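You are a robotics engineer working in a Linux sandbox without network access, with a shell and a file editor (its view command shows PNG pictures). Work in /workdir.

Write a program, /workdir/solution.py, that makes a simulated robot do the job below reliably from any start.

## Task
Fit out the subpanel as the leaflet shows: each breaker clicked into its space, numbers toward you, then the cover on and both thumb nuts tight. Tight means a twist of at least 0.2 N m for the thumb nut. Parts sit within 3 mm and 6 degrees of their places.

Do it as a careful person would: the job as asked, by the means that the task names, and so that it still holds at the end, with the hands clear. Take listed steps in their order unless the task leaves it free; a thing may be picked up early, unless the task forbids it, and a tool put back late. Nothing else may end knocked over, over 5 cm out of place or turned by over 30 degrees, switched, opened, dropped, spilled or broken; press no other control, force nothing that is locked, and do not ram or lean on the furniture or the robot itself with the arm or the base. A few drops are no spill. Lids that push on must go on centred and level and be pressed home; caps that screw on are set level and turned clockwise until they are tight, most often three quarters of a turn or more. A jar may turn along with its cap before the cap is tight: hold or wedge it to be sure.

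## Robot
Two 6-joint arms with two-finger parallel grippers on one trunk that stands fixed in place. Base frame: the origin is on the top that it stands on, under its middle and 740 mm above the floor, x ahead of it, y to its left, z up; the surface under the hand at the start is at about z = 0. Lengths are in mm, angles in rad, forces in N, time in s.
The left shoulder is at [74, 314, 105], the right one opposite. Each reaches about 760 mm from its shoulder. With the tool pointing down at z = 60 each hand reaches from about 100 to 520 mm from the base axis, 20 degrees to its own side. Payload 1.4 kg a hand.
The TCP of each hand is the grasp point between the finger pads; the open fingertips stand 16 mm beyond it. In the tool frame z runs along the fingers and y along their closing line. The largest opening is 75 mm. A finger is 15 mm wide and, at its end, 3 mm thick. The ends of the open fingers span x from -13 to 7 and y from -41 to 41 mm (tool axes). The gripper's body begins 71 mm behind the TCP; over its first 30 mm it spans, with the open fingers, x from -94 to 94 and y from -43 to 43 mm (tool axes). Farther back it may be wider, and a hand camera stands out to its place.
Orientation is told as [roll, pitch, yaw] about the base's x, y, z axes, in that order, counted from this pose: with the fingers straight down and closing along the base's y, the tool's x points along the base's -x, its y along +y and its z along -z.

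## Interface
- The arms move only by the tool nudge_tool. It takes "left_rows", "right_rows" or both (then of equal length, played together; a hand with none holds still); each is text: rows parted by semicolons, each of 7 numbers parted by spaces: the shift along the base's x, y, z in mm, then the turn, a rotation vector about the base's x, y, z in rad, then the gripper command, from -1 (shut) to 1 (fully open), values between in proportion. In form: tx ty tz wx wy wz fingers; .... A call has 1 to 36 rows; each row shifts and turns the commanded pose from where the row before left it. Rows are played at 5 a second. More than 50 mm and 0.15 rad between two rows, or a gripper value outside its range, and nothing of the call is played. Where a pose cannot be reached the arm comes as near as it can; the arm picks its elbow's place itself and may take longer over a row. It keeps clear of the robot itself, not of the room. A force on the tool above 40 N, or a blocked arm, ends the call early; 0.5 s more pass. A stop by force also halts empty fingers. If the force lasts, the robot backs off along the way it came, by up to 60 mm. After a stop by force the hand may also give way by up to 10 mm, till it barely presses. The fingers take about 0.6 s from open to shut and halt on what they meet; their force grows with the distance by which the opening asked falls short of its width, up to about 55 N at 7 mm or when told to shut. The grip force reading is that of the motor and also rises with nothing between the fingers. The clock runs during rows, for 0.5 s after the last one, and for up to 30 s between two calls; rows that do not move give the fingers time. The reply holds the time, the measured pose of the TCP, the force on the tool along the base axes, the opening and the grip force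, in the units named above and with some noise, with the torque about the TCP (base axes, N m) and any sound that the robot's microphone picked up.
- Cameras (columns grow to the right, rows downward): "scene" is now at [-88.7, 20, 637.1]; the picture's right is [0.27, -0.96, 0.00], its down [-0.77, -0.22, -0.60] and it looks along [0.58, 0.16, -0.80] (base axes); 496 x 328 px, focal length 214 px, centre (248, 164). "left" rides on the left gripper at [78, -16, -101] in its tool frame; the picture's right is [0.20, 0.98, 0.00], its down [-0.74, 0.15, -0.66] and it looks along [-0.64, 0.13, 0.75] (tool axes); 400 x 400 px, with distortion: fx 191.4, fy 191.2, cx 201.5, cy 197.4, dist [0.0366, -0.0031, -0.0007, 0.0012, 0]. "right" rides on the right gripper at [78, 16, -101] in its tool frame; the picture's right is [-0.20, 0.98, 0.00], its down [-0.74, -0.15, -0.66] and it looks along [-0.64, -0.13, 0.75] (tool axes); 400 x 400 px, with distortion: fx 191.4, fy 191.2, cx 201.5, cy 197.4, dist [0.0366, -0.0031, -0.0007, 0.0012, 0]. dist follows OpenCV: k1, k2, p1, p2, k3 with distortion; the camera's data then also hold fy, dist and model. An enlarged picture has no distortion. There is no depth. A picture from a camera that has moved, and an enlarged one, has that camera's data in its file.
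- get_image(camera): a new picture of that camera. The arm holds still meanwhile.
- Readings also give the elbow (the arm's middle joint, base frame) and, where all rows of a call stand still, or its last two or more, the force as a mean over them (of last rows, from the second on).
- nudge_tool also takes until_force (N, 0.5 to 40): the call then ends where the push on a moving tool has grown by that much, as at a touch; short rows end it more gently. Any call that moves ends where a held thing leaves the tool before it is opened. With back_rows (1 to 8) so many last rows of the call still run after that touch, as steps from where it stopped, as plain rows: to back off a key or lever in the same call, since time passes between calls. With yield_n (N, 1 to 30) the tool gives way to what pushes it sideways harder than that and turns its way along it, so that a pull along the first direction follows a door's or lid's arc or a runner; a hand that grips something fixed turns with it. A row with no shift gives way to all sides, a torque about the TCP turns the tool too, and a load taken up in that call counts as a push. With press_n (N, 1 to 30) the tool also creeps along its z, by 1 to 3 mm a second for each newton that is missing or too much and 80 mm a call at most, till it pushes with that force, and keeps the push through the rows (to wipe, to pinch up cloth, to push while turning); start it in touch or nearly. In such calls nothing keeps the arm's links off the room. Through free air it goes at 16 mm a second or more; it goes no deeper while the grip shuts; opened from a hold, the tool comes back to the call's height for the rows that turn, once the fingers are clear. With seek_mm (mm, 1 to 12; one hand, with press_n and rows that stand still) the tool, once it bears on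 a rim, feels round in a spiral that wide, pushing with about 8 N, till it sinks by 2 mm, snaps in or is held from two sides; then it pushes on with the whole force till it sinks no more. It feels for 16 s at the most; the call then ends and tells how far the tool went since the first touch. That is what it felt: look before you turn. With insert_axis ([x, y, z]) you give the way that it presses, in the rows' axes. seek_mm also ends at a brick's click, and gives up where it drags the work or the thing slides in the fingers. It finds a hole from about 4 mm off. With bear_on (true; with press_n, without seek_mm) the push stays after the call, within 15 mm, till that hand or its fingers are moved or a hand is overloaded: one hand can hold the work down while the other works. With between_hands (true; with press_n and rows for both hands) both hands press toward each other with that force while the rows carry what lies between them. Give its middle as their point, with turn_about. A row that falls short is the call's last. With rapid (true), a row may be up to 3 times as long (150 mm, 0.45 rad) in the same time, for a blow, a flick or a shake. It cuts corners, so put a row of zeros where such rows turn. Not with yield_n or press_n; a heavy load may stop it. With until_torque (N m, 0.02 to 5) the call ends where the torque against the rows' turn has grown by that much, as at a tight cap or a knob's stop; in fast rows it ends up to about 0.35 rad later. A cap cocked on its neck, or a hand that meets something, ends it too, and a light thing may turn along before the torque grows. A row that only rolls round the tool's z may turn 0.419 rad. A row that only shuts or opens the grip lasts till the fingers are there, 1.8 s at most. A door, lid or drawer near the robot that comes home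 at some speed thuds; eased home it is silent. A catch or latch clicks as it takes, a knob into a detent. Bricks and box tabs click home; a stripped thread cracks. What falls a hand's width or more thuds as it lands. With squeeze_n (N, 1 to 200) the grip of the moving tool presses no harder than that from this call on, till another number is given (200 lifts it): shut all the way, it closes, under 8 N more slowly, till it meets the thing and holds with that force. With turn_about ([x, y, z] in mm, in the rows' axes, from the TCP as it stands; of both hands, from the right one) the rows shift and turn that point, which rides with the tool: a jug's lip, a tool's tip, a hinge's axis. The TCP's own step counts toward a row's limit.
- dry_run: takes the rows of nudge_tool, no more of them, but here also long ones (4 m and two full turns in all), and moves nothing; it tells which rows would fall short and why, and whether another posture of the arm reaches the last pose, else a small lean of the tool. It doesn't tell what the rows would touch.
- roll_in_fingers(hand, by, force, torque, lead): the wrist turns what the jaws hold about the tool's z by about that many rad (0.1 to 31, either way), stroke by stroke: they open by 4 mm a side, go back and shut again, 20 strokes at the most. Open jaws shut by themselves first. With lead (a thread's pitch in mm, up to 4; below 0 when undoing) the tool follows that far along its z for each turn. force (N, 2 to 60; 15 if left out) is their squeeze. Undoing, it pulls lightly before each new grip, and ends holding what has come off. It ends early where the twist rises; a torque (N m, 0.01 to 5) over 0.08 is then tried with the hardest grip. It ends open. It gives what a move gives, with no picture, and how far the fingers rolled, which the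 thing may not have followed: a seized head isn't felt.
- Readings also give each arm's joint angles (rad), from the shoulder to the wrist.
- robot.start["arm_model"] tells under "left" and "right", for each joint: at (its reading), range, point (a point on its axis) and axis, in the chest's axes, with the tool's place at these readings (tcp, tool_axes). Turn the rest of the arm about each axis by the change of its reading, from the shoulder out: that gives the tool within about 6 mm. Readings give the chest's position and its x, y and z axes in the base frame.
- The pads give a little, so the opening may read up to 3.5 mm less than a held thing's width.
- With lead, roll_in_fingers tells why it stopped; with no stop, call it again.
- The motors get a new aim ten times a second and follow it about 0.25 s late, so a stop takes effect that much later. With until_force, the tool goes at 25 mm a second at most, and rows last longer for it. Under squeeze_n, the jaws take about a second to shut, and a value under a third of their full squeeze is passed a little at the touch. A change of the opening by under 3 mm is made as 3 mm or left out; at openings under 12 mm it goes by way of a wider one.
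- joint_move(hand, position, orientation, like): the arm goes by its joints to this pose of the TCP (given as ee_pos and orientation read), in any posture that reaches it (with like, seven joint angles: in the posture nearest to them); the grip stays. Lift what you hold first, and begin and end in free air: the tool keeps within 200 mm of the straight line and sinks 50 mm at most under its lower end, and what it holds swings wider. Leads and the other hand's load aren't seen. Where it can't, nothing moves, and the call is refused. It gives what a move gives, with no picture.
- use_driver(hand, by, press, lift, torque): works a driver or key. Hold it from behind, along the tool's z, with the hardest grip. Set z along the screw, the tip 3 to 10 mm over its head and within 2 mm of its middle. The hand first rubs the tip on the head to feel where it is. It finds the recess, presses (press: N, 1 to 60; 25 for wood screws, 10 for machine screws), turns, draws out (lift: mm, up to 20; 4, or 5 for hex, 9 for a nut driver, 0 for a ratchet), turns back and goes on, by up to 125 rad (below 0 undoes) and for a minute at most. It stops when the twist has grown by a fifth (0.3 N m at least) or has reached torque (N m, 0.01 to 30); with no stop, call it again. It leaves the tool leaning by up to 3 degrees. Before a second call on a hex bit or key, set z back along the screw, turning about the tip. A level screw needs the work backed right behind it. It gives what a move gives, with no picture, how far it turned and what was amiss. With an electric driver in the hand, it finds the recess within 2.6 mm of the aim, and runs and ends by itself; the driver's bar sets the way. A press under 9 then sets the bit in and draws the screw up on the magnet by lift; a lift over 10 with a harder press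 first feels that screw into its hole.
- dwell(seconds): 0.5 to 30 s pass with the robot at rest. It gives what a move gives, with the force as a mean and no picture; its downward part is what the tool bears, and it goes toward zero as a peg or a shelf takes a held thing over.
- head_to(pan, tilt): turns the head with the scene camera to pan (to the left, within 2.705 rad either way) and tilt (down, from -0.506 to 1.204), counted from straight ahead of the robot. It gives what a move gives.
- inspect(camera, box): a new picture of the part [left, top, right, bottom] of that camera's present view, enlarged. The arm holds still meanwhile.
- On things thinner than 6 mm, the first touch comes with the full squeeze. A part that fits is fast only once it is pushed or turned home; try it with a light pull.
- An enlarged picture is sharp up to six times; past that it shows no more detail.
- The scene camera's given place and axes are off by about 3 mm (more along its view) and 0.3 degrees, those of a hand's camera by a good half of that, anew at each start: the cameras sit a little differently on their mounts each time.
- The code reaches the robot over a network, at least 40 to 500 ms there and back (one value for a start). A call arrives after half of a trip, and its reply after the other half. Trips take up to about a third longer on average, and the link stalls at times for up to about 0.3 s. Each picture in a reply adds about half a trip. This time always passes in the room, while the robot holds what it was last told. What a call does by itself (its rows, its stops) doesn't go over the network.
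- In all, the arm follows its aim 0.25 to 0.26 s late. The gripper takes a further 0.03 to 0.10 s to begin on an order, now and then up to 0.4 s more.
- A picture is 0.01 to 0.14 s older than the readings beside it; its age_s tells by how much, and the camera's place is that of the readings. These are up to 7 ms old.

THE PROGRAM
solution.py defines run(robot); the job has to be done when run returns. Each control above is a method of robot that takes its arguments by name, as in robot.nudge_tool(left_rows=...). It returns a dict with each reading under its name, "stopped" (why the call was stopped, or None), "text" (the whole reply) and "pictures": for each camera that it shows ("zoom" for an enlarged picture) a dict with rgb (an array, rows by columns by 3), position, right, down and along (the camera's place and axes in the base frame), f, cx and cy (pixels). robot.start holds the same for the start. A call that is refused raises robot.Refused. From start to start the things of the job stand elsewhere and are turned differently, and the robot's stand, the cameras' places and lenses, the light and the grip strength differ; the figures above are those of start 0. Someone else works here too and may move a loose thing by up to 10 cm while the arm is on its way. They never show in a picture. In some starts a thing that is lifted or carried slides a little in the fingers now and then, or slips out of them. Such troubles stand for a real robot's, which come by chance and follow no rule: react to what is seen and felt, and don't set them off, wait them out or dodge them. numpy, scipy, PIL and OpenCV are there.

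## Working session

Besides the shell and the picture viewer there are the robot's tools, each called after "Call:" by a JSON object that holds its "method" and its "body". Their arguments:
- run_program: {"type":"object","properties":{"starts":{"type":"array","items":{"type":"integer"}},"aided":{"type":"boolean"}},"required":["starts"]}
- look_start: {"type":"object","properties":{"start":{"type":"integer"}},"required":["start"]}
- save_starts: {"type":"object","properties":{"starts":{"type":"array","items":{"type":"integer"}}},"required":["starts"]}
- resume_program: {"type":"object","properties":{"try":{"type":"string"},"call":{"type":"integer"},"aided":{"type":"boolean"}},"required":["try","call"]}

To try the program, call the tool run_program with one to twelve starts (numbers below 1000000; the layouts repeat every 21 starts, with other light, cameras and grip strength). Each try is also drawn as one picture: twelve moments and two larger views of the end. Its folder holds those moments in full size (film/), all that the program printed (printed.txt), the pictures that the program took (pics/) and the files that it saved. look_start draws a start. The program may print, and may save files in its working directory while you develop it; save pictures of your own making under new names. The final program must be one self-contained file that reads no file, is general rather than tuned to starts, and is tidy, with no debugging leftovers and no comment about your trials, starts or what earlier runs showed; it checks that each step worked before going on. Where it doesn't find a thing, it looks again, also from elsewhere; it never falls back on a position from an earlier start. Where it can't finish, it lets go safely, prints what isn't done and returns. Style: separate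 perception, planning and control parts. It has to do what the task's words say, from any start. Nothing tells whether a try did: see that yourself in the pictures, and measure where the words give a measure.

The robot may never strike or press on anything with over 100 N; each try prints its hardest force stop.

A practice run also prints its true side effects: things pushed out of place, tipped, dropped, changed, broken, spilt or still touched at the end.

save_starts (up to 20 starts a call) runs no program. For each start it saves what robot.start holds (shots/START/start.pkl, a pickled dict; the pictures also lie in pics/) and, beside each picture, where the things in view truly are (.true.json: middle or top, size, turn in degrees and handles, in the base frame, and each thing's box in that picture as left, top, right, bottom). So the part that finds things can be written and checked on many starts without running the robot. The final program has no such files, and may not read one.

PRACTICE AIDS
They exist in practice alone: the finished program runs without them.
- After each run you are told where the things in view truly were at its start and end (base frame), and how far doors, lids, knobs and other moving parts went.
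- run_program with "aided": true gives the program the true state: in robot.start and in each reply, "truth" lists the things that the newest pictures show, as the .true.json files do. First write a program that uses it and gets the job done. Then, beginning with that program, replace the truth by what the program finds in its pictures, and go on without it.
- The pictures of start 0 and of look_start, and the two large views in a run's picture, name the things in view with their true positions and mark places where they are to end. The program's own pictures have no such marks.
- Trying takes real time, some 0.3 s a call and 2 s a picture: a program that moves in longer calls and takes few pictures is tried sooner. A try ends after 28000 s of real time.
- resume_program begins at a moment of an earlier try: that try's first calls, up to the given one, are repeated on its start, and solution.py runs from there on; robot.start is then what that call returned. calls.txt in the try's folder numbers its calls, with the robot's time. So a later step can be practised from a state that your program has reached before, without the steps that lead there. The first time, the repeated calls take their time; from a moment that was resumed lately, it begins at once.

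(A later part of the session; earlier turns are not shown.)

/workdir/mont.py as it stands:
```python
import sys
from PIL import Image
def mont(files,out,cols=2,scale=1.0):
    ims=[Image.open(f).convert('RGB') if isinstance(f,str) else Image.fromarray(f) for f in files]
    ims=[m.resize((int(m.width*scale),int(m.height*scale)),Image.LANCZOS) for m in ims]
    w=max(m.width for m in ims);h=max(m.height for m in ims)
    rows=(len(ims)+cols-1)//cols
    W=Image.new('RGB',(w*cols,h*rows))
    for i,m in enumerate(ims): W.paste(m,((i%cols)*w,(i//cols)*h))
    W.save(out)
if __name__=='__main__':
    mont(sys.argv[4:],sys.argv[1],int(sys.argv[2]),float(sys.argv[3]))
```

```bash
cd /workdir && cat src/eyes.py src/plan.py
```

```text
KINDS = ["panel", "leaflet", "cover", "green", "red", "red", "blue", "blue", "yellow", "white", "nut", "nut"]


class Thing:
    """Something on the table: its pose, how many mm that may be off, and whether it sits in the panel."""

    def __init__(self, kind, T, doubt):
        self.kind, self.T, self.doubt, self.fitted = kind, T, doubt, False


class Eyes:
    """Keeps the list of the things on the table true to what the cameras see."""

    def __init__(self, robot, arms):
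        self.robot, self.arms, self.things = robot, arms, []

    @property
    def arm(self):
        return self.arms[0]

    def all(self, kind):
        return [thing for thing in self.things if thing.kind == kind]

    def missing(self):
        return [kind for i, kind in enumerate(KINDS) if KINDS[:i].count(kind) >= len(self.all(kind))]

    def scene(self, without=()):
        return [(SOLIDS[thing.kind], thing.T) for thing in self.things if thing not in without]

    def prepared(self, view):
        view.shades = shades(view.blurred(0.7))
        view.robot = [(MAST, np.eye(4))] + [part for arm in self.arms for part in arm.solids()]
        return view

    def survey(self):
        """Look over the table with the head's camera for the things that are missing. Gives the wide views."""
        wide, near = [], []
        for pan in (0.45, -0.45):
            self.robot.head_to(pan=pan, tilt=0.95)
            wide.append(self.prepared(View(self.robot.get_image(camera="scene")["pictures"]["scene"])))
            w, h = (int(v) for v in wide[-1].size)
            for x, y in ((0, 0), (0.46, 0), (0, 0.46), (0.46, 0.46)):
                part = [int(x * w), int(y * h), int((x + 0.54) * w), int((y + 0.54) * h)]
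                near.append(self.prepared(View(self.robot.inspect(camera="scene", box=part)["pictures"]["zoom"])))
        self.collect(wide, near, 9.0)
        return wide

    def collect(self, wide, near, doubt):
        for kind in self.missing():
            if kind == "leaflet":
                T = find_leaflet(wide, self.all("panel")[0].T, self.scene()) if self.all("panel") else None
            else:
                T = find(wide if kind in LARGE else near, kind, self.scene())
            if T is not None:
                self.things.append(Thing(kind, T, doubt))
                print("found", kind, T[:2, 3].round(), round(np.degrees(yaw_of(T))))  #D

    def hand_view(self, points=None, margin=0.0):
        """A picture from the working hand, enlarged round these points if any are given."""
        arm = self.arm
        if points is None:
            return self.prepared(arm.view())
        local = apply(inv(arm.pose() @ arm.camera), points)
        uv, size = arm.lens.pixels(local), arm.lens.size
        low, high = np.clip(uv.min(0), 0, size), np.clip(uv.max(0), 0, size)
        side = np.clip((high - low).max() + 2 * margin * arm.lens.f[0] / max(local[:, 2].min(), 60), 80, size.min())
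        corner = np.clip((low + high - side) / 2, 0, size - side)
        return self.prepared(arm.view(np.r_[corner, corner + side]) if side < 0.85 * size.min() else arm.view())

    def view_of(self, thing):
        corners = np.concatenate([solid.vertices for solid in SOLIDS[thing.kind]])
        return self.hand_view(apply(thing.T, corners), 8 + 2 * thing.doubt)

    def fit(self, view, thing, cov, held=None):
        """A standing thing's pose in a view of the hand, in which all the table may seem a little shifted."""
        riders = [other for other in self.things if other.fitted and thing.kind == "panel"]
        solids = SOLIDS[thing.kind] + [s.moved(inv(thing.T) @ rider.T) for rider in riders for s in SOLIDS[rider.kind]]
        rest = self.scene([thing, held] + riders) + [(TABLE, np.eye(4))]
        in_hand = [] if held is None else [(SOLIDS[held.kind], held.T)]
        cov = cov + carried(self.arm.doubt(), inv(self.arm.pose()) @ thing.T)
        return locate([view], solids, thing.T, cov,
                      lambda T: [(parts, T @ inv(thing.T) @ S) for parts, S in rest] + view.robot + in_hand)

    def confirm(self, view, thing):
        """The fit of a loose thing near where it was last seen, and whether it is to be believed."""
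        fit = self.fit(view, thing, resting(thing.doubt, 0.6 * thing.doubt))
        others = self.scene([thing]) + view.robot
        return fit, fit.count > 12 and fit.support > 0.45 and likeness(view, thing.kind, fit.T, others) > 0.25

    def look_at(self, thing):
        """Look at a loose thing and what lies round it. Gives its pose as the hand sees it, or None if it has gone."""
        view = self.view_of(thing)
        fit, there = self.confirm(view, thing)
        print("look", thing.kind, round(fit.support, 2), fit.count, there, dg(twist_between(thing.T, fit.T)))  #D
        if there and thing.kind != "nut":
            T = fit.T @ flat_pose(0, 0, np.pi)
            others = self.scene([thing]) + view.robot + [(TABLE, fit.T)]
            turned = settle([view], SOLIDS[thing.kind], T, T, spread(1, 1), lambda _: others, 4.0)
            fit = turned if turned.support > fit.support + 0.04 else fit
            print("   turned", round(turned.support, 2))  #D
        if there:
            thing.T, thing.doubt = level(fit.T), 3.0
        else:
            self.things.remove(thing)
        self.look_round(thing)
        return fit.T if there else None

    def look_round(self, known=None):
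        """Bring the loose things in the hand's view up to date, and seek the missing ones in it."""
        view = self.hand_view()
        for thing in list(self.things):
            near = np.linalg.norm(thing.T[:3, 3] - self.arm.pose()[:3, 3]) < 260
            if near and thing is not known and thing.kind in GRIPS and not thing.fitted:
                fit, there = self.confirm(view, thing)
                if there and fit.count > 25:
                    thing.T, thing.doubt = level(fit.T), min(thing.doubt, 5.0)
                elif fit.count > 50 and fit.support < 0.3:
                    print("gone", thing.kind, round(fit.support, 2), fit.count)  #D
                    self.things.remove(thing)
        self.collect([view], [view], 6.0)

    def sight_panel(self, view, held=None):
        """The panel's pose as the hand sees it, or None. It is the mark from which the arm learns its own errors."""
        panel, arm = self.all("panel")[0], self.arm
        fit = self.fit(view, panel, resting(0.3, 0.1), held)
        print("panel", round(fit.support, 2), fit.count, dg(twist_between(panel.T, fit.T)))  #D
        if fit.support < 0.4 or fit.count < 60:
            return None
        seen = inv(arm.pose()) @ fit.T
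        arm.learn(panel.T @ inv(seen), carried(fit.cov, inv(seen)))
        view.T = arm.pose() @ arm.camera
        return arm.pose() @ seen

    def sight_stud(self, view, foot, held):
        """Where a stud stands that was expected at the pose foot (on the table beneath it)."""
        others = self.scene(self.all("panel") + [held]) + view.robot + [(SOLIDS[held.kind], held.T)]
        fit = locate([view], stud_solids(), foot, spread([1, 1, 0.1], 0.01), lambda _: others)
        print("stud", round(fit.support, 2), fit.count, dg(twist_between(foot, fit.T)))  #D
        return fit.T if fit.support > 0.5 and fit.count > 15 else foot

    def look_at_nut(self, nut, T):
        """The pose of a nut on its stud, expected at T, or None if it isn't there."""
        nut.T, nut.doubt = T, 3.0
        view = self.view_of(nut)
        fit = self.fit(view, nut, spread([1.5, 1.5, 2], 0.1))
        print("nut", round(fit.support, 2), fit.count, dg(twist_between(T, fit.T)))  #D
        return fit.T if fit.support > 0.45 and fit.count > 20 else None

    def in_hand(self, view, thing, held, cov):
        """The pose of a held thing in the tool's frame, or None if it isn't seen there."""
        tool = self.arm.pose()
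        others = self.scene([thing]) + [(gripper_solids(self.arm.gap), tool), (TABLE, np.eye(4))]
        fit = locate([view], SOLIDS[thing.kind], tool @ held, cov, lambda _: others)
        print("in hand", round(fit.support, 2), fit.count, dg(twist_between(tool @ held, fit.T)))  #D
        return inv(tool) @ fit.T if fit.support > 0.35 and fit.count > 20 else None
from itertools import islice


def breaker_hulls(colour):
    w = 24.8 if colour == "green" else 12.2
    return [box((-w, w), (-38, 38), (0, SHOULDER_Z), None), box((-w, w), (-22, 22), (SHOULDER_Z, 71), None)]


def panel_hulls():
    hulls = [box((-155, 155), (-107, 107), (0, 18), None), box((-135, 135), (-95, 95), (18, 43), None)]
    for s in (-1, 1):
        hulls += [box((s * 132, s * 135), (-95, 95), (18, RIM_Z), None), box((-135, 135), (s * 92, s * 95), (18, RIM_Z), None)]
    return hulls + [box((x - r, x + r), (y - r, y + r), (18, z), None) for x, y in STUDS for r, z in ((8, RIM_Z), (3, STUD_Z))]


HULLS = {"panel": panel_hulls(),
         "cover": [box((-135, 135), (-95, 95), (0, 3), None), box((-106, 106), (-27, 27), (3, 21), None)],
         "nut": [cylinder(0, 0, 13, (0, 16), None, 8)],
         "leaflet": [Solid([(x, y, z) for x in (-212, 212) for y, z in ((-97, 0), (110, 0), (50, 267), (60, 267))], None)],
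         **{colour: breaker_hulls(colour) for colour in PAINT}}
FINGERTIP = np.array([(-7, 0, 17.5), (5, 0, 17.5), (7, 0, 5), (-13, 0, 5)])
PAD = np.array([-1.0, 0.0, 10.0])
TURNS = np.arange(12) * np.pi / 6


def load_balls(kind):
    """Balls (x, y, z, radius) that stand for a carried thing, in its own frame."""
    if kind == "cover":
        return np.array([(x, y, 1.5, 1.5) for x in np.linspace(-135, 135, 12) for y in np.linspace(-95, 95, 9)])
    if kind == "nut":
        return np.array([(x, y, 5, 5) for x in (-7, 7) for y in (-7, 7)])
    w = 19 if kind == "green" else 6
    return np.array([(x, y, z, 6) for x in (-w, 0, w) for y in (-33, -11, 11, 33) for z in (6, 23, 40)])


def hand_balls(gap, camera):
    """Balls (x, y, z, radius) that cover the gripper and its camera, in the tool frame."""
    finger = [(3, 2, 14, 2.5), (-5, 2, 14, 2.5), (4, 3, 5, 3.5), (-10, 3, 5, 4), (2, 4, -8, 5), (-17, 5, -8, 6),
              (0, 7, -24, 8), (-26, 8, -24, 9), (-3, 10, -42, 11), (-25, 10, -42, 11), (-46, 10, -42, 11)]
    finger += [(x, 13, -62, 14) for x in (-6, -31, -56, -81)]
    balls = [(x, s * (gap / 2 + y), z, r) for x, y, z, r in finger for s in (-1, 1)]
    balls += [(x, y, -87, 18) for x in (-77, -44, -11) for y in (-27, 0, 27)]
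    balls += [(-44, 0, z, 33) for z in (-115, -145)]
    balls += [(*(camera + [6, 0, -8]), 17.5)] + [(x, camera[1] * x / 84, x / 5 - 128, 7) for x in (5, 25, 45, 62)]
    return np.array(balls, float)


class Grip:
    """A way to take a thing. T: the tool's pose in the thing's frame; held: the same once the pads have squared it.
    Steady grips are those with which the thing may be fitted."""

    def __init__(self, turn, lean, floor, width, at=(0.0, 0.0), skew=0.0, cost=0.0, steady=False):
        R = rot(UP * turn) @ rot([0, lean, 0]) @ np.diag([1.0, -1.0, -1.0])
        self.tip = FINGERTIP[(FINGERTIP @ R[2]).argmin()]
        pad = np.array([*at, floor - (self.tip - PAD) @ R[2]])
        self.held = pose(R, pad - R @ PAD)
        self.T = pose(None, pad) @ flat_pose(0, 0, skew) @ pose(None, -pad) @ self.held
        self.width, self.opening = width, min(width + 22 + 70 * abs(skew), FULL_GAP)
        self.cost, self.steady = cost + abs(lean - 0.14) + abs(skew), steady


def grips_for(kind):
    """A breaker is held off its middle, so that the fingers stay clear of its neighbour in the panel."""
    upright, leaning = np.arange(-0.12, 0.4, 0.1), np.r_[np.arange(0.48, 1.0, 0.1), np.arange(1.04, 1.3, 0.05)]
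    if kind == "cover":
        grips = [Grip(turn, lean, 4.0, 53, steady=lean < 0.4) for turn in (0, np.pi) for lean in [*upright, *leaning[:3]]]
    elif kind == "nut":
        grips = [Grip(turn, lean, 4.0, 25, steady=lean < 0.4) for turn in TURNS for lean in [*upright, *leaning[:4]]]
    else:
        grips = [Grip(turn, lean, SHOULDER_Z + 1.2, 44, (3, 0), steady=True) for turn in (0, np.pi) for lean in upright]
        grips += [Grip(turn, lean, SHOULDER_Z + 0.8, 44, skew=skew, cost=0.25 + 2 * abs(skew))
                  for turn in (0, np.pi) for lean in [*upright, *leaning] for skew in (0, -0.2, 0.2, -0.35, 0.35)]
        grips += [Grip(turn, lean, floor, 49.4 if kind == "green" else 24, (0, y), skew, 0.15 + abs(y) / 100)
                  for turn in (np.pi / 2, -np.pi / 2) for lean in [*upright, *leaning]
                  for skew in (0, -0.25, 0.25, -0.5, 0.5, -0.7, 0.7)
                  for y, floor in ((0, 40), (0, 49), (12, 47), (-12, 47), (25, 30), (-25, 30))]
    return sorted(grips, key=lambda grip: grip.cost)


def dragged(T, point, way, length, swing):
    """The poses that the cover passes when a fingertip on this point of it is drawn along a way (a unit vector)."""
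    gyration, step, poses = 88.0, 10.0, [T]
    while len(poses) <= length / step:
        lever = T[:2, :2] @ point
        turn = swing * step * (lever[0] * way[1] - lever[1] * way[0]) / (gyration ** 2 + lever @ lever)
        turned = flat_pose(0, 0, yaw_of(T) + turn)
        T = pose(turned[:3, :3], np.r_[T[:2, 3] + lever + step * way - turned[:2, :2] @ point, 0])
        poses.append(T)
    return np.array(poses)


GRIPS = {kind: grips_for(kind) for kind in ("cover", "nut", *PAINT)}
TWISTING = [Grip(0, lean, 5.0, 25) for lean in (0.24, 0.34, 0.12, 0.44, 0.0)]


class Obstacles:
    """The convex solids of a scene, for telling distances quickly."""

    def __init__(self, scene):
        planes = [solid.planes @ inv(T) for solids, T in scene for solid in solids]
        self.planes, self.starts = np.concatenate(planes), np.cumsum([0] + [len(p) for p in planes[:-1]])

    def apart(self, points):
        """About how far each point is from the nearest solid; never more than it truly is."""
        return np.maximum.reduceat(points @ self.planes[:, :3].T + self.planes[:, 3], self.starts, axis=-1).min(-1)


class Planner:
    """Grips, free spots and free ways for one arm among the things on the table."""

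    def __init__(self, arm, idle, things):
        self.arm, self.things = arm, things
        p = arm.kin.points
        wrist = apply(arm.kin.tool, arm.kin.wrist)
        self.arm_balls = [(2, np.array([(*(p[2] + (p[3] - p[2]) * s), 38) for s in (0.2, 0.4, 0.6, 0.8, 1)])),
                          (3, np.array([(*wrist, 42), (*(wrist + (p[4] - wrist) * 1.4), 36)]))]
        ends = [*idle.kin.chain(idle.q)[0][1:4], *apply(idle.pose(), [idle.kin.wrist, (-20, 0, -50)])]
        berth = [capsule(a, b, radius) for a, b, radius in zip(ends, ends[1:], (55, 70, 80, 125))]
        self.fixed = [(MAST + berth, np.eye(4))] + [(FOOT, pose(None, each.kin.base)) for each in (arm, idle)]
        self.table = None

    def obstacles(self, ignore=()):
        return Obstacles(self.fixed + [(HULLS[thing.kind], thing.T) for thing in self.things if thing not in ignore])

    def clearance(self, path, gap, obstacles, load=None, tips=True, table=True):
        """For each set of link angles, the least distance from the arm, hand and load to anything."""
        arm, q = self.arm, np.atleast_2d(path)
        links, tool = pose(None, arm.errors[6:9]) @ arm.kin.links(q + arm.errors[:6]), arm.pose(q)
        hand = hand_balls(gap, arm.camera[:3, 3])
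        groups = [(tool, hand if tips else hand[hand[:, 2] < -15])] + [(links[:, j], b) for j, b in self.arm_balls]
        if load is not None:
            groups.append((tool @ load[1], load_balls(load[0])))
        centres = np.concatenate([b[:, :3] @ T[:, :3, :3].transpose(0, 2, 1) + T[:, None, :3, 3] for T, b in groups], 1)
        radii = np.concatenate([b[:, 3] for _, b in groups])
        return (np.minimum(obstacles.apart(centres), centres[..., 2] if table else np.inf) - radii).min(1)

    def reach(self, T, most=1.3):
        """Link angles for the tool pose, leaning outward as little as its reach demands."""
        out = unit((T[:3, 3] - self.arm.kin.base) * [1, 1, 0])
        for lean in np.arange(0, most + 0.01, 0.04):
            q, margin = self.arm.solve(pose(rot(np.cross(out, UP) * lean) @ T[:3, :3], T[:3, 3]))
            if margin > 0.04:
                return q
        return None

    def above(self, T, height):
        """The tool pose from which to come down to T: higher by so much, and drawn in or leant as its reach demands."""
        out = unit((T[:3, 3] - self.arm.kin.base) * [1, 1, 0])
        for lean, back in ((0, 0), (0, 0.3), (0.1, 0), (0.2, 0), (0.1, 0.5), (0.3, 0.3)):
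            raised = pose(rot(np.cross(out, UP) * lean) @ T[:3, :3], T[:3, 3] + height * (UP - back * out))
            if self.arm.solve(raised)[1] > 0.04:
                return raised
        return None

    def allows(self, tool, gap, obstacles, rise=15.0, room=6.0):
        """Whether the hand can be at this pose, and go straight up from there."""
        path = []
        for up in (0, rise):
            q, margin = self.arm.solve(pose(None, UP * up) @ tool)
            if margin < 0.05:
                return False
            path.append(q)
        return (self.clearance(path, gap, obstacles, tips=False).min() > room
                and self.clearance(path, gap, obstacles).min() > 0 and self.above(tool, 55) is not None)

    def takes(self, kind, T, grips, obstacles, room=6.0):
        """Those of the grips that the hand can take on a thing that stands at T."""
        own = Obstacles([(HULLS[kind], np.eye(4))])
        for grip in grips:
            if self.allows(T @ grip.T, grip.opening, obstacles, room=room):
                balls = hand_balls(grip.opening, self.arm.camera[:3, 3])
                if (own.apart(apply(grip.T, balls[:, :3])) - balls[:, 3]).min() > -0.5:
                    yield grip

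    def on_table(self, xy):
        """How far points lie inside the table's outline."""
        return -(xy @ self.table[:, :2].T + self.table[:, 2]).max(-1)

    def spots(self, thing, goal_yaw):
        """Free places on the table to which a thing could be moved, the handiest first."""
        xy, base, yaw = GRID[::7, ::7].reshape(-1, 2), self.arm.kin.base[:2], yaw_of(thing.T)
        xy = xy[(self.on_table(xy) > (110 if thing.kind == "cover" else 70)) & (np.linalg.norm(xy - base, axis=1) < 620)]
        obstacles, balls, found = self.obstacles([thing]), load_balls(thing.kind), []
        for turn in np.r_[wrap(goal_yaw - yaw) * np.array([0, 0.5, 1]), -0.5, 0.5]:
            for p in xy:
                T = flat_pose(*p, yaw + turn)
                room = (obstacles.apart(apply(T, balls[:, :3])) - balls[:, 3]).min()
                if room > 20:
                    found.append((np.linalg.norm(p - thing.T[:2, 3]) + 60 * abs(wrap(goal_yaw - yaw - turn))
                                  - 4 * min(room, 55) + 2 * abs(np.linalg.norm(p - base) - 380), T))
        return [T for _, T in sorted(found, key=lambda spot: spot[0])]

    def spot_for(self, thing, holds, goal_grips, goal_yaw, suits=lambda T: True):
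        """One of the holds (grip, tool pose on the thing) and a spot to put the thing, where a goal grip can follow."""
        obstacles = self.obstacles([thing])
        for T in self.spots(thing, goal_yaw)[:600] if holds else ():
            grip = next((g for g, held in holds if self.allows(T @ held, g.opening, obstacles, room=8)), None)
            if grip and suits(T) and next(self.takes(thing.kind, T, goal_grips, obstacles, 14), None):
                return grip, T
        return None

    def goal_grips(self, thing, goal):
        """The grips with which a thing can be set at its goal."""
        obstacles = self.obstacles([thing])
        goals = [goal @ flat_pose(0, 0, turn) for turn in (TURNS if thing.kind == "nut" else [0])]
        return [grip for grip in GRIPS[thing.kind]
                if grip.steady and any(self.allows(T @ grip.T, grip.opening, obstacles, 25, 3) for T in goals)]

    def stroke(self, nut, seat, held, gap):
        """The longest clockwise turn that the tool can give a nut round its seat: the nut's poses along it."""
        obstacles, runs = self.obstacles([nut]), [[]]
        poses = [seat @ flat_pose(0, 0, turn) for turn in np.arange(0, 2 * np.pi, 0.1)]
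        for T, (q, margin) in sorted(((T, self.arm.solve(T @ held)) for T in poses), key=lambda step: -step[1][0][5]):
            if margin > 0.04 and abs(q[5]) < 1.8 and self.clearance(q, gap, obstacles, tips=False)[0] > 5:
                runs[-1].append(T)
            else:
                runs.append([])
        return max(runs, key=len)

    def staging(self, thing, goal_grips, goal_yaw, suits=lambda T: True):
        picks = islice(self.takes(thing.kind, thing.T, GRIPS[thing.kind], self.obstacles([thing])), 6)
        return self.spot_for(thing, [(grip, grip.held) for grip in picks], goal_grips, goal_yaw, suits)

    def next_move(self, thing, goal):
        """What to take next, with which grip, and where to put it down on the way (None: carry it to its goal)."""
        grips = self.goal_grips(thing, goal)
        direct = next(self.takes(thing.kind, thing.T, grips, self.obstacles([thing])), None)
        if direct:
            return thing, direct, None
        staged = self.staging(thing, grips, yaw_of(goal))
        if staged:
            return thing, *staged
        loose = [other for other in self.things if other.kind in GRIPS and not other.fitted]
        for grip in islice(self.takes(thing.kind, thing.T, GRIPS[thing.kind], self.obstacles(loose)), 3):
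            def clear_of(kind, T):
                return self.allows(thing.T @ grip.T, grip.opening, Obstacles([(HULLS[kind], T)]))

            def well_clear_of(kind, T):
                q = self.arm.solve(thing.T @ grip.T)[0]
                return self.clearance(q, grip.opening, Obstacles([(HULLS[kind], T)]), table=False)[0] > 30
            for other in loose:
                if other is not thing and not clear_of(other.kind, other.T):
                    steady = [g for g in GRIPS[other.kind] if g.steady]
                    staged = self.staging(other, steady, yaw_of(goal), lambda T: well_clear_of(other.kind, T))
                    if staged:
                        return other, *staged
        return None

    def fingertip_poses(self, point):
        """Tool poses, steepest first, that put the shut fingers' tip on a point."""
        out = point - self.arm.kin.base
        for lean in np.arange(0.1, 1.0, 0.1):
            for roll in (0, 1.5, -1.5, 0.8, -0.8):
                R = rot(UP * np.arctan2(out[1], out[0])) @ rot([0, -lean, 0]) @ TOOL_DOWN @ rot(UP * roll)
                yield pose(R, point - R @ FINGERTIP[(FINGERTIP @ R[2]).argmin()])

    def drag_for(self, cover):
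        """A tool pose with its fingertips on the cover, and the shift that best draws the cover within reach."""
        obstacles, with_cover, base = self.obstacles([cover]), self.obstacles(), self.arm.kin.base
        rim = np.array([(x, y, 2) for x, y, _, _ in load_balls("cover") if abs(x) > 134 or abs(y) > 94])
        at_first = obstacles.apart(apply(cover.T, rim)).min()
        wrists = np.array([apply(Grip(turn, 0.3, 4.0, 53).T, self.arm.kin.wrist) for turn in (0, np.pi)])
        options = []
        for point in np.array([(x, y) for x in (-105, -55, 0, 55, 105) for y in (-63, 63)], float):
            tools = [T for T in self.fingertip_poses(apply(cover.T, [*point, 3.5])) if self.allows(T, 0, with_cover)][:6]
            for angle in np.arange(24) * np.pi / 12 if tools else ():
                way = np.array([np.cos(angle), np.sin(angle)])
                paths = np.array([dragged(cover.T, point, way, 220, swing) for swing in (1.0, 0.6)])
                room = obstacles.apart(rim @ paths[..., :3, :3].swapaxes(-1, -2) + paths[..., None, :3, 3]).min((0, 2))
                fine = (room >= np.minimum(22, at_first - 1 + np.arange(len(room)))) & (self.on_table(paths[0, :, :2, 3]) > 80)
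                for n in range(3, len(room) if fine.all() else fine.argmin(), 2):
                    far = np.linalg.norm((apply(paths[0, n], wrists) - base)[:, :2], axis=1).min()
                    options.append((max(far, 400) - 0.7 * min(room[n], 60) + 0.5 * n, tools, np.r_[way * 10 * n, 0]))
        for _, tools, shift in sorted(options, key=lambda option: option[0]):
            for T in tools:
                if all(self.allows(pose(None, shift * s) @ T, 0, obstacles, room=10) for s in (1, 0.75, 0.5, 0.25)):
                    return T, shift
        return None

    def route(self, start, goal, gap, load=None, ignore=(), room=22.0):
        """Link angles to pass through from start to goal, keeping room round the arm. None: no way found."""
        obstacles, limits = self.obstacles(ignore), self.arm.kin.limits
        ends = np.array([start, goal])
        at_ends = self.clearance(ends, gap, obstacles, load)
        lever = np.array([400, 450, 350, 240, 200, 120])

        def free(a, b):
            path = np.linspace(a, b, int(np.linalg.norm((b - a) * lever) / 14) + 2)
            away = np.linalg.norm((path[:, None] - ends) * lever, axis=2)
            needed = np.minimum(room, (at_ends - 1 + 0.12 * away).min(1))
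            return (self.clearance(path, gap, obstacles, load) >= needed).all()

        def lifted(q):
            T = self.arm.pose(q)
            inward = unit((self.arm.kin.base - T[:3, 3]) * [1, 1, 0])
            found = [self.reach(pose(None, UP * up + inward * back) @ T)
                     for back in (0, 70, 140) for up in (40, 90, 150, 220)]
            return [q] + [v for v in found if v is not None and free(q, v)]

        def length(path):
            return np.linalg.norm(np.diff(path, axis=0) * lever, axis=1).sum()

        if free(start, goal):
            return [goal]
        firsts, lasts = lifted(start), lifted(goal)
        for a, b in sorted(((a, b) for a in firsts for b in lasts), key=lambda v: length([start, *v, goal])):
            if free(a, b):
                return [v for v in (a, b) if v is not start and v is not goal] + [goal]
        random, ways = np.random.default_rng(0), []
        for _ in range(150):
            via = start + (goal - start) * random.uniform() + random.normal(size=6) * [0.15, 0.4, 0.4, 0.4, 0.3, 0.3]
            via = np.clip(via - [0, 0.3, 0, 0, 0, 0], limits[:, 0] + 0.1, limits[:, 1] - 0.1)
            if self.arm.solve(self.arm.pose(via))[1] > 0.05:
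                a = next((v for v in firsts if free(v, via)), None)
                b = None if a is None else next((v for v in lasts if free(via, v)), None)
                if b is not None:
                    ways.append([v for v in (a, via, b) if v is not start and v is not goal] + [goal])
            if len(ways) > 3:
                break
        return min(ways, key=lambda way: length([start] + way), default=None)
```

```bash
cd /workdir && cat src/arm.py src/harness.py dev.py
```

```text
class Arm:
    """One arm: where its tool truly is, and moves that allow for the friction in its joints."""

    DRAG = np.array([5, 18, 14, 11, 9, 9]) * 1e-3
    PLAY = np.array([2.7, 0, 0, 0, 1.7, 0]) * 1e-3
    STIFFNESS = np.array([80, 80, 80, 10, 10, 10]) * 1e3

    def __init__(self, robot, side):
        self.robot, self.side = robot, side
        self.kin = Kinematics(robot.start["arm_model"][side], np.array(robot.start["chest position"], float))
        self.errors = np.zeros(12)
        self.errors_cov = np.diag([0.008, 0.012, 0.012, 0.045, 0.03, 0.045, 8, 8, 5, 3, 3, 2]) ** 2
        self.q, self.load, self.snaps, self.pops = None, None, 0, 0
        self.read(robot.start)
        self.command, self.opening, self.halt = self.motor.copy(), self.gap, ""
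        self.drag = np.array([self.DRAG, self.DRAG])
        self.lens = View(robot.start["pictures"][side])
        self.camera = inv(self.reading) @ self.lens.T
        joints = [*self.kin.points[1:4], apply(self.kin.tool, self.kin.wrist)]
        self.limbs = [[capsule(a, b, 46)] for a, b in zip(joints, joints[1:])]
        self.wrist = [capsule(self.kin.wrist + [0, 0, 45], self.kin.wrist, 40)]

    def read(self, reply):
        self.reply, side = reply, self.side
        turn = Rotation.from_euler("xyz", reply[side + "_orientation"]).as_matrix()
        self.reading = pose(turn @ TOOL_DOWN, reply[side + "_ee_pos"])
        angles = np.array(reply[side + "_joint angles"])[Kinematics.JOINTS]
        self.motor = np.clip(self.kin.inverse(self.reading)[0], angles - 0.001, angles + 0.001)
        self.q = self.motor if self.q is None else np.clip(self.q, self.motor - self.PLAY, self.motor + self.PLAY)
        self.gap, self.force = reply[side + "_finger_gap"], np.array(reply[side + "_contact_force"])
        self.listen(reply)

    def listen(self, reply):
        """Count the sounds of catches taking hold and letting go."""
        self.snaps += str(reply.get("heard")).count("snap")
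        self.pops += str(reply.get("heard")).count("pop")
        if odd(reply) and 'torque grew' not in str(reply.get('stopped')): print("   REPLY", str(odd(reply)).replace('; the commanded pose is now the measured one',''))  #D

    def pose(self, q=None, errors=None):
        """The tool's true pose at these link angles, as far as the pictures have taught it."""
        e = self.errors if errors is None else errors
        return pose(None, e[6:9]) @ self.kin.forward((self.q if q is None else q) + e[:6]) @ pose(None, e[9:])

    def solve(self, T):
        """The link angles that truly give this tool pose, and their margin to the arm's limits."""
        e = self.errors
        q, margin = self.kin.inverse(pose(None, -e[6:9]) @ T @ pose(None, -e[9:]))
        q = q - e[:6]
        return q, min(margin, self.kin.margin(q), (q[2] + self.kin.fore_bend - 0.1) / 3)

    def learn(self, tool, cov):
        """Take in that the tool is truly at this pose, known with this covariance."""
        here = self.pose()
        steps = np.diag([1e-4] * 6 + [0.1] * 6)
        H = np.stack([twist_between(here, self.pose(errors=self.errors + d)) / d.sum() for d in steps], 1)
        S = H @ self.errors_cov @ H.T + cov + spread(0.8, 0.25)
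        gain = self.errors_cov @ H.T @ np.linalg.inv(S)
        self.errors = self.errors + gain @ twist_between(here, tool)
        self.errors_cov = self.errors_cov - gain @ S @ gain.T

    def doubt(self):
        """The covariance of the tool's pose."""
        here = self.pose()
        steps = np.diag([1e-4] * 6 + [0.1] * 6)
        H = np.stack([twist_between(here, self.pose(errors=self.errors + d)) / d.sum() for d in steps], 1)
        return H @ self.errors_cov @ H.T + spread(1.5, 0.4)

    def solids(self):
        """The arm's parts as a scene."""
        links = pose(None, self.errors[6:9]) @ self.kin.links(self.q + self.errors[:6])
        return list(zip(self.limbs, links[1:4])) + [(FOOT, pose(None, self.kin.base)),
                                                    (gripper_solids(self.gap) + self.wrist, self.pose())]

    def send(self, commands, **options):
        """Play commanded joint angles, one set a row. Gives whether all were played; if not, halt tells why."""
        grip, self.halt = np.clip(2 * self.opening / FULL_GAP - 1, -1, 1), ""
        for first in range(0, len(commands), 36):
            rows, last = [], self.kin.forward(self.command)
            for q in commands[first:first + 36]:
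                T = self.kin.forward(q)
                step = np.r_[T[:3, 3] - last[:3, 3], rotvec(T[:3, :3] @ last[:3, :3].T), grip]
                rows.append(" ".join("%.5f" % value for value in step))
                last, self.command = T, q
            self.read(self.robot.nudge_tool(**{self.side + "_rows": ";".join(rows)}, **options))
            if self.reply["stopped"] or any("out of reach" in key for key in self.reply):
                self.halt = self.reply["stopped"] or "out of reach"
                self.come_to_rest()
                return False
        return True

    def come_to_rest(self):
        """After a move that was cut short, make the command agree with where the arm is."""
        where = {name: self.reply[f"{self.side}_{key}"]
                 for name, key in (("position", "ee_pos"), ("orientation", "orientation"), ("like", "joint angles"))}
        self.command = self.motor.copy()
        try:
            self.read(self.robot.joint_move(hand=self.side, **where))
        except self.robot.Refused:
            print("   joint_move refused")  #D
            pass

    def bend(self, q, force, point):
        """How far the command has to lie beyond these angles for a point of the tool (tool frame) to exert a force."""
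        at = apply(self.kin.forward(q + self.errors[:6]), point)
        return self.kin.jacobian(q + self.errors[:6], at)[:3].T @ force / self.STIFFNESS

    def sag(self, q):
        """The bend that bears the load (its weight and its middle in the tool frame)."""
        return np.zeros(6) if self.load is None else self.bend(q, UP * self.load[0], self.load[1])

    def press(self, force, point, rows=4):
        """Push with a point of the tool from where the arm is."""
        self.send(list(np.linspace(self.command, self.motor + self.bend(self.q, force, point), rows + 1)[1:]))

    def lead(self, way):
        return (self.PLAY + np.where(way > 0, self.drag[0], self.drag[1])) * np.sign(way)

    def follow(self, path, speed=30.0, rest=1, push=None, **options):
        """Go through link angles at about so many mm a row, leading each joint by its friction."""
        commands, at = [], self.q
        lead = np.clip(self.command - self.q - self.sag(self.q), self.lead(-np.ones(6)), self.lead(np.ones(6)))
        for goal in path:
            lead = np.where(np.abs(goal - at) > 0.0015, self.lead(goal - at), lead)
            start = commands[-1] if commands else self.command
            bend = self.sag(goal) if push is None else self.bend(goal, *push)
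            end = np.clip(goal + lead + bend, self.kin.limits[:, 0] + 0.004, self.kin.limits[:, 1] - 0.004)
            T = self.kin.forward(np.linspace(start, end, 9))
            shift = np.linalg.norm(np.diff(T[:, :3, 3], axis=0), axis=1).max() * 8
            turn = max(np.linalg.norm(rotvec(a[:3, :3] @ b[:3, :3].T)) for a, b in zip(T, T[1:])) * 8
            count = int(max(shift / speed, turn / min(0.12, speed / 120), np.abs(end - start).max() / 0.15)) + 1
            commands += list(np.linspace(start, end, count + 1)[1:])
            at, self.q = goal, goal
        return self.send(commands + commands[-1:] * rest, **options)

    def settle(self, T, point=(0, 0, 0), tolerance=0.6, tries=6):
        """Bring a point of the tool (tool frame) to where the pose T has it. Gives what is left of the error."""
        scale = np.array([1, 1, 0.5, 60, 60, 60])
        for attempt in range(tries + 1):
            here = self.pose()
            error = np.r_[apply(T, point) - apply(here, point), rotvec(T[:3, :3] @ here[:3, :3].T)]
            if np.linalg.norm(error * scale) < tolerance or attempt == tries:
                return error
            J = self.kin.jacobian(self.q + self.errors[:6], apply(here, point) - self.errors[6:9]) * scale[:, None]
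            step = self.best_step(J, error * scale)
            if not step.any():
                return error
            goal, before = self.q + step, self.q
            if not self.follow([goal], rest=2):
                return error
            for j in np.flatnonzero(step):
                way = int(step[j] < 0)
                short = (goal[j] - self.q[j]) * np.sign(step[j])
                stuck = abs(self.q[j] - before[j]) < 0.001
                self.drag[way, j] = np.clip(self.drag[way, j] + (0.8 if stuck else 0.5) * short,
                                            0.2 * self.DRAG[j], 2.5 * self.DRAG[j])

    @staticmethod
    def best_step(J, error):
        """The joint step that mends an error with the fewest joints, since each one that moves adds its own jerk."""
        jerk = np.linalg.norm(J, axis=0) * 0.0015
        best, least = np.zeros(6), error @ error
        for mask in range(1, 64):
            used = [j for j in range(6) if mask >> j & 1]
            step = np.zeros(6)
            step[used] = np.linalg.lstsq(J[:, used], error, rcond=None)[0]
            cost = np.sum((J @ step - error) ** 2) + np.sum(jerk[used] ** 2)
            if cost < least and np.abs(step[used]).min() > 0.0016:
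                best, least = step, cost
        return best

    def line(self, T, start=None, spacing=8.0):
        """Link angles along the straight way to a tool pose, or None where that leaves the arm's reach."""
        start = self.pose() if start is None else start
        shift, turn = T[:3, 3] - start[:3, 3], rotvec(T[:3, :3] @ start[:3, :3].T)
        count = int(max(np.linalg.norm(shift) / spacing, np.linalg.norm(turn) / 0.08)) + 1
        solved = [self.solve(pose(rot(turn * s) @ start[:3, :3], start[:3, 3] + shift * s))
                  for s in np.arange(1, count + 1) / count]
        return [q for q, _ in solved] if min(margin for _, margin in solved) > 0 else None

    def park(self):
        """Draw the hand up and back over the arm's own foot."""
        self.follow([np.array([self.q[0], -1.0, 1.7, 1.3, np.pi / 2, 0.0])], speed=40)

    def open_to(self, gap, rows=3, **options):
        self.opening = gap
        self.send([self.command] * rows, **options)

    def view(self, box=None):
        """A picture from the hand's camera, placed where the tool truly is."""
        if box is None:
            reply = self.robot.get_image(camera=self.side)
        else:
            reply = self.robot.inspect(camera=self.side, box=[int(v) for v in box])
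        self.listen(reply)
        view = View(reply["pictures"][self.side if box is None else "zoom"])
        view.T = self.pose() @ self.camera
        return view


# ---- development harness ----
import pickle, base64, zlib, traceback
RESUME = None
EXPERIMENT = None
class Counted:
    def __init__(self, robot, start, n):
        self._r, self.start, self.n, self.Refused = robot, start, n, robot.Refused
    def __getattr__(self, name):
        f = getattr(self._r, name)
        def call(**kw):
            reply = f(**kw)
            self.n += 1
            self.t = reply.get("time_s")
            return reply
        return call
ARM_KEYS = "errors errors_cov q command opening drag load snaps pops".split()
def mark(job, name):
    r = job.eyes.robot
    if not isinstance(r, Counted): return
    h = job.hand
    st = dict(n=r.n, start={k: v for k, v in r.start.items() if k != 'pictures'}, done=job.done, side=job.arm.side, table=job.planner.table,
              things=[dict(t.__dict__) for t in job.eyes.things],
              arms={a.side: {k: getattr(a, k) for k in ARM_KEYS} for a in job.arms},
              hand=None if h.thing is None else (job.eyes.things.index(h.thing), GRIPS[h.thing.kind].index(h.grip), h.held))
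    st['start']['pictures'] = {k: dict(v, rgb=np.zeros(v['rgb'].shape, np.uint8)) for k, v in r.start['pictures'].items()}
    open(f"state_{name}_{r.n}.pkl", "wb").write(zlib.compress(pickle.dumps(st)))
def restore(robot, st):
    job = Job(Counted(robot, st['start'], st['n']))
    job.arms.sort(key=lambda a: a.side != st['side'])
    for d in st['things']:
        t = Thing(d['kind'], d['T'], d['doubt']); t.__dict__.update(d); job.eyes.things.append(t)
    for a in job.arms:
        a.__dict__.update(st['arms'][a.side]); a.read(robot.start)
    job.planner = Planner(*job.arms, job.eyes.things); job.planner.table = st['table']
    job.hand = Hand(job.arm, job.eyes, job.planner); job.done = st['done']
    if st['hand']:
        i, g, held = st['hand']; h = job.hand
        h.thing, h.held = job.eyes.things[i], held; h.grip = GRIPS[h.thing.kind][g]
    return job
def run(robot):
    job = Job(Counted(robot, robot.start, 0)) if RESUME is None else restore(robot, pickle.loads(zlib.decompress(base64.b64decode(RESUME))))
    try:
        job.carry_out() if EXPERIMENT is None else EXPERIMENT(job)
    except Exception:
        print(traceback.format_exc())
import json, glob, pickle, os, sys
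from PIL import Image
def load_src(*names):
    for n in names: exec(compile(open(f'/workdir/src/{n}.py').read(),f'src/{n}.py','exec'),globals())
load_src('kin','cam')

from mont import mont
def lv(path):
    d=json.load(open(path.replace('.png','.json'))); d['rgb']=np.array(Image.open(path).convert('RGB')); return View(d)
def truth(s):
    out={}
    for t in json.load(open(f'/workdir/shots/{s%21}/pics/000_scene.true.json'))['things']:
        out.setdefault(t['name'],[]).append(flat_pose(t['centre'][0],t['centre'][1],np.radians(t['yaw'])))
    return out
def ortho(v,T,z,xr,yr,k=3,grid=20):
    xs=np.arange(xr[0],xr[1],1/k); ys=np.arange(yr[1],yr[0],-1/k)
    X,Y=np.meshgrid(xs,ys); P=apply(T,np.stack([X,Y,np.full_like(X,z)],-1))
    uv=v.project(P).astype(np.float32)
    im=cv2.remap(v.rgb,uv[...,0],uv[...,1],cv2.INTER_CUBIC)
    if grid:
        for x in range(int(np.ceil(xr[0]/grid))*grid,xr[1],grid):
            c=int((x-xr[0])*k); cv2.line(im,(c,0),(c,8),(0,255,0)); cv2.putText(im,str(x),(c-8,18),0,0.33,(0,255,0))
        for y in range(int(np.ceil(yr[0]/grid))*grid,yr[1],grid):
            c=int((yr[1]-y)*k); cv2.line(im,(0,c),(8,c),(0,255,0)); cv2.putText(im,str(y),(10,c+3),0,0.33,(0,255,0))
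    return im
load_src('fit','models','dbg','find','eyes','arm','plan','job','harness')
def draw(v,o,T,k=2,im=None):
    im=cv2.resize(v.rgb,None,fx=k,fy=k,interpolation=cv2.INTER_CUBIC) if im is None else im
    if len(o)==0: return im
    uv=o.project(T)[0]; n,f,w=o.match(T,2.5); miss=np.abs(((f-uv)*n).sum(1))
    for p,a,m in zip(uv,w,miss):
        cv2.circle(im,tuple(np.round(((p+.5)*k-.5)*4).astype(int)),4,(0,255,0) if a>.3 and m<1 else (255,255,0) if a>.3 else (255,0,255),-1,cv2.LINE_AA,2)
    return im
CAM_IN_TOOL={'left':pose(rot(np.radians([-34.4,-27.96,74.7])),(78.0,-16.3,-100.5)),'right':pose(rot(np.radians([-29.53,-36.22,96.83])),(77.6,15.9,-101.4))}
class Fake:
    class Refused(Exception): pass
    def __init__(s,start): s.start=start
def offline(path):
    st=pickle.loads(zlib.decompress(open(path,'rb').read()))
    job=restore(Fake(st['start']),st)
    for a in job.arms: a.q=st['arms'][a.side]['q']
    job.arm.gap=job.hand.grip.width if job.hand.thing else job.arm.opening
    return job
def at_picture(job,path):
    v=lv(path); a=job.arm
    a.q=a.kin.inverse(v.T@inv(a.camera))[0]; v.T=a.pose()@a.camera
    if job.hand.thing: job.hand.thing.T=a.pose()@job.hand.held
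    return job.eyes.prepared(v)
```

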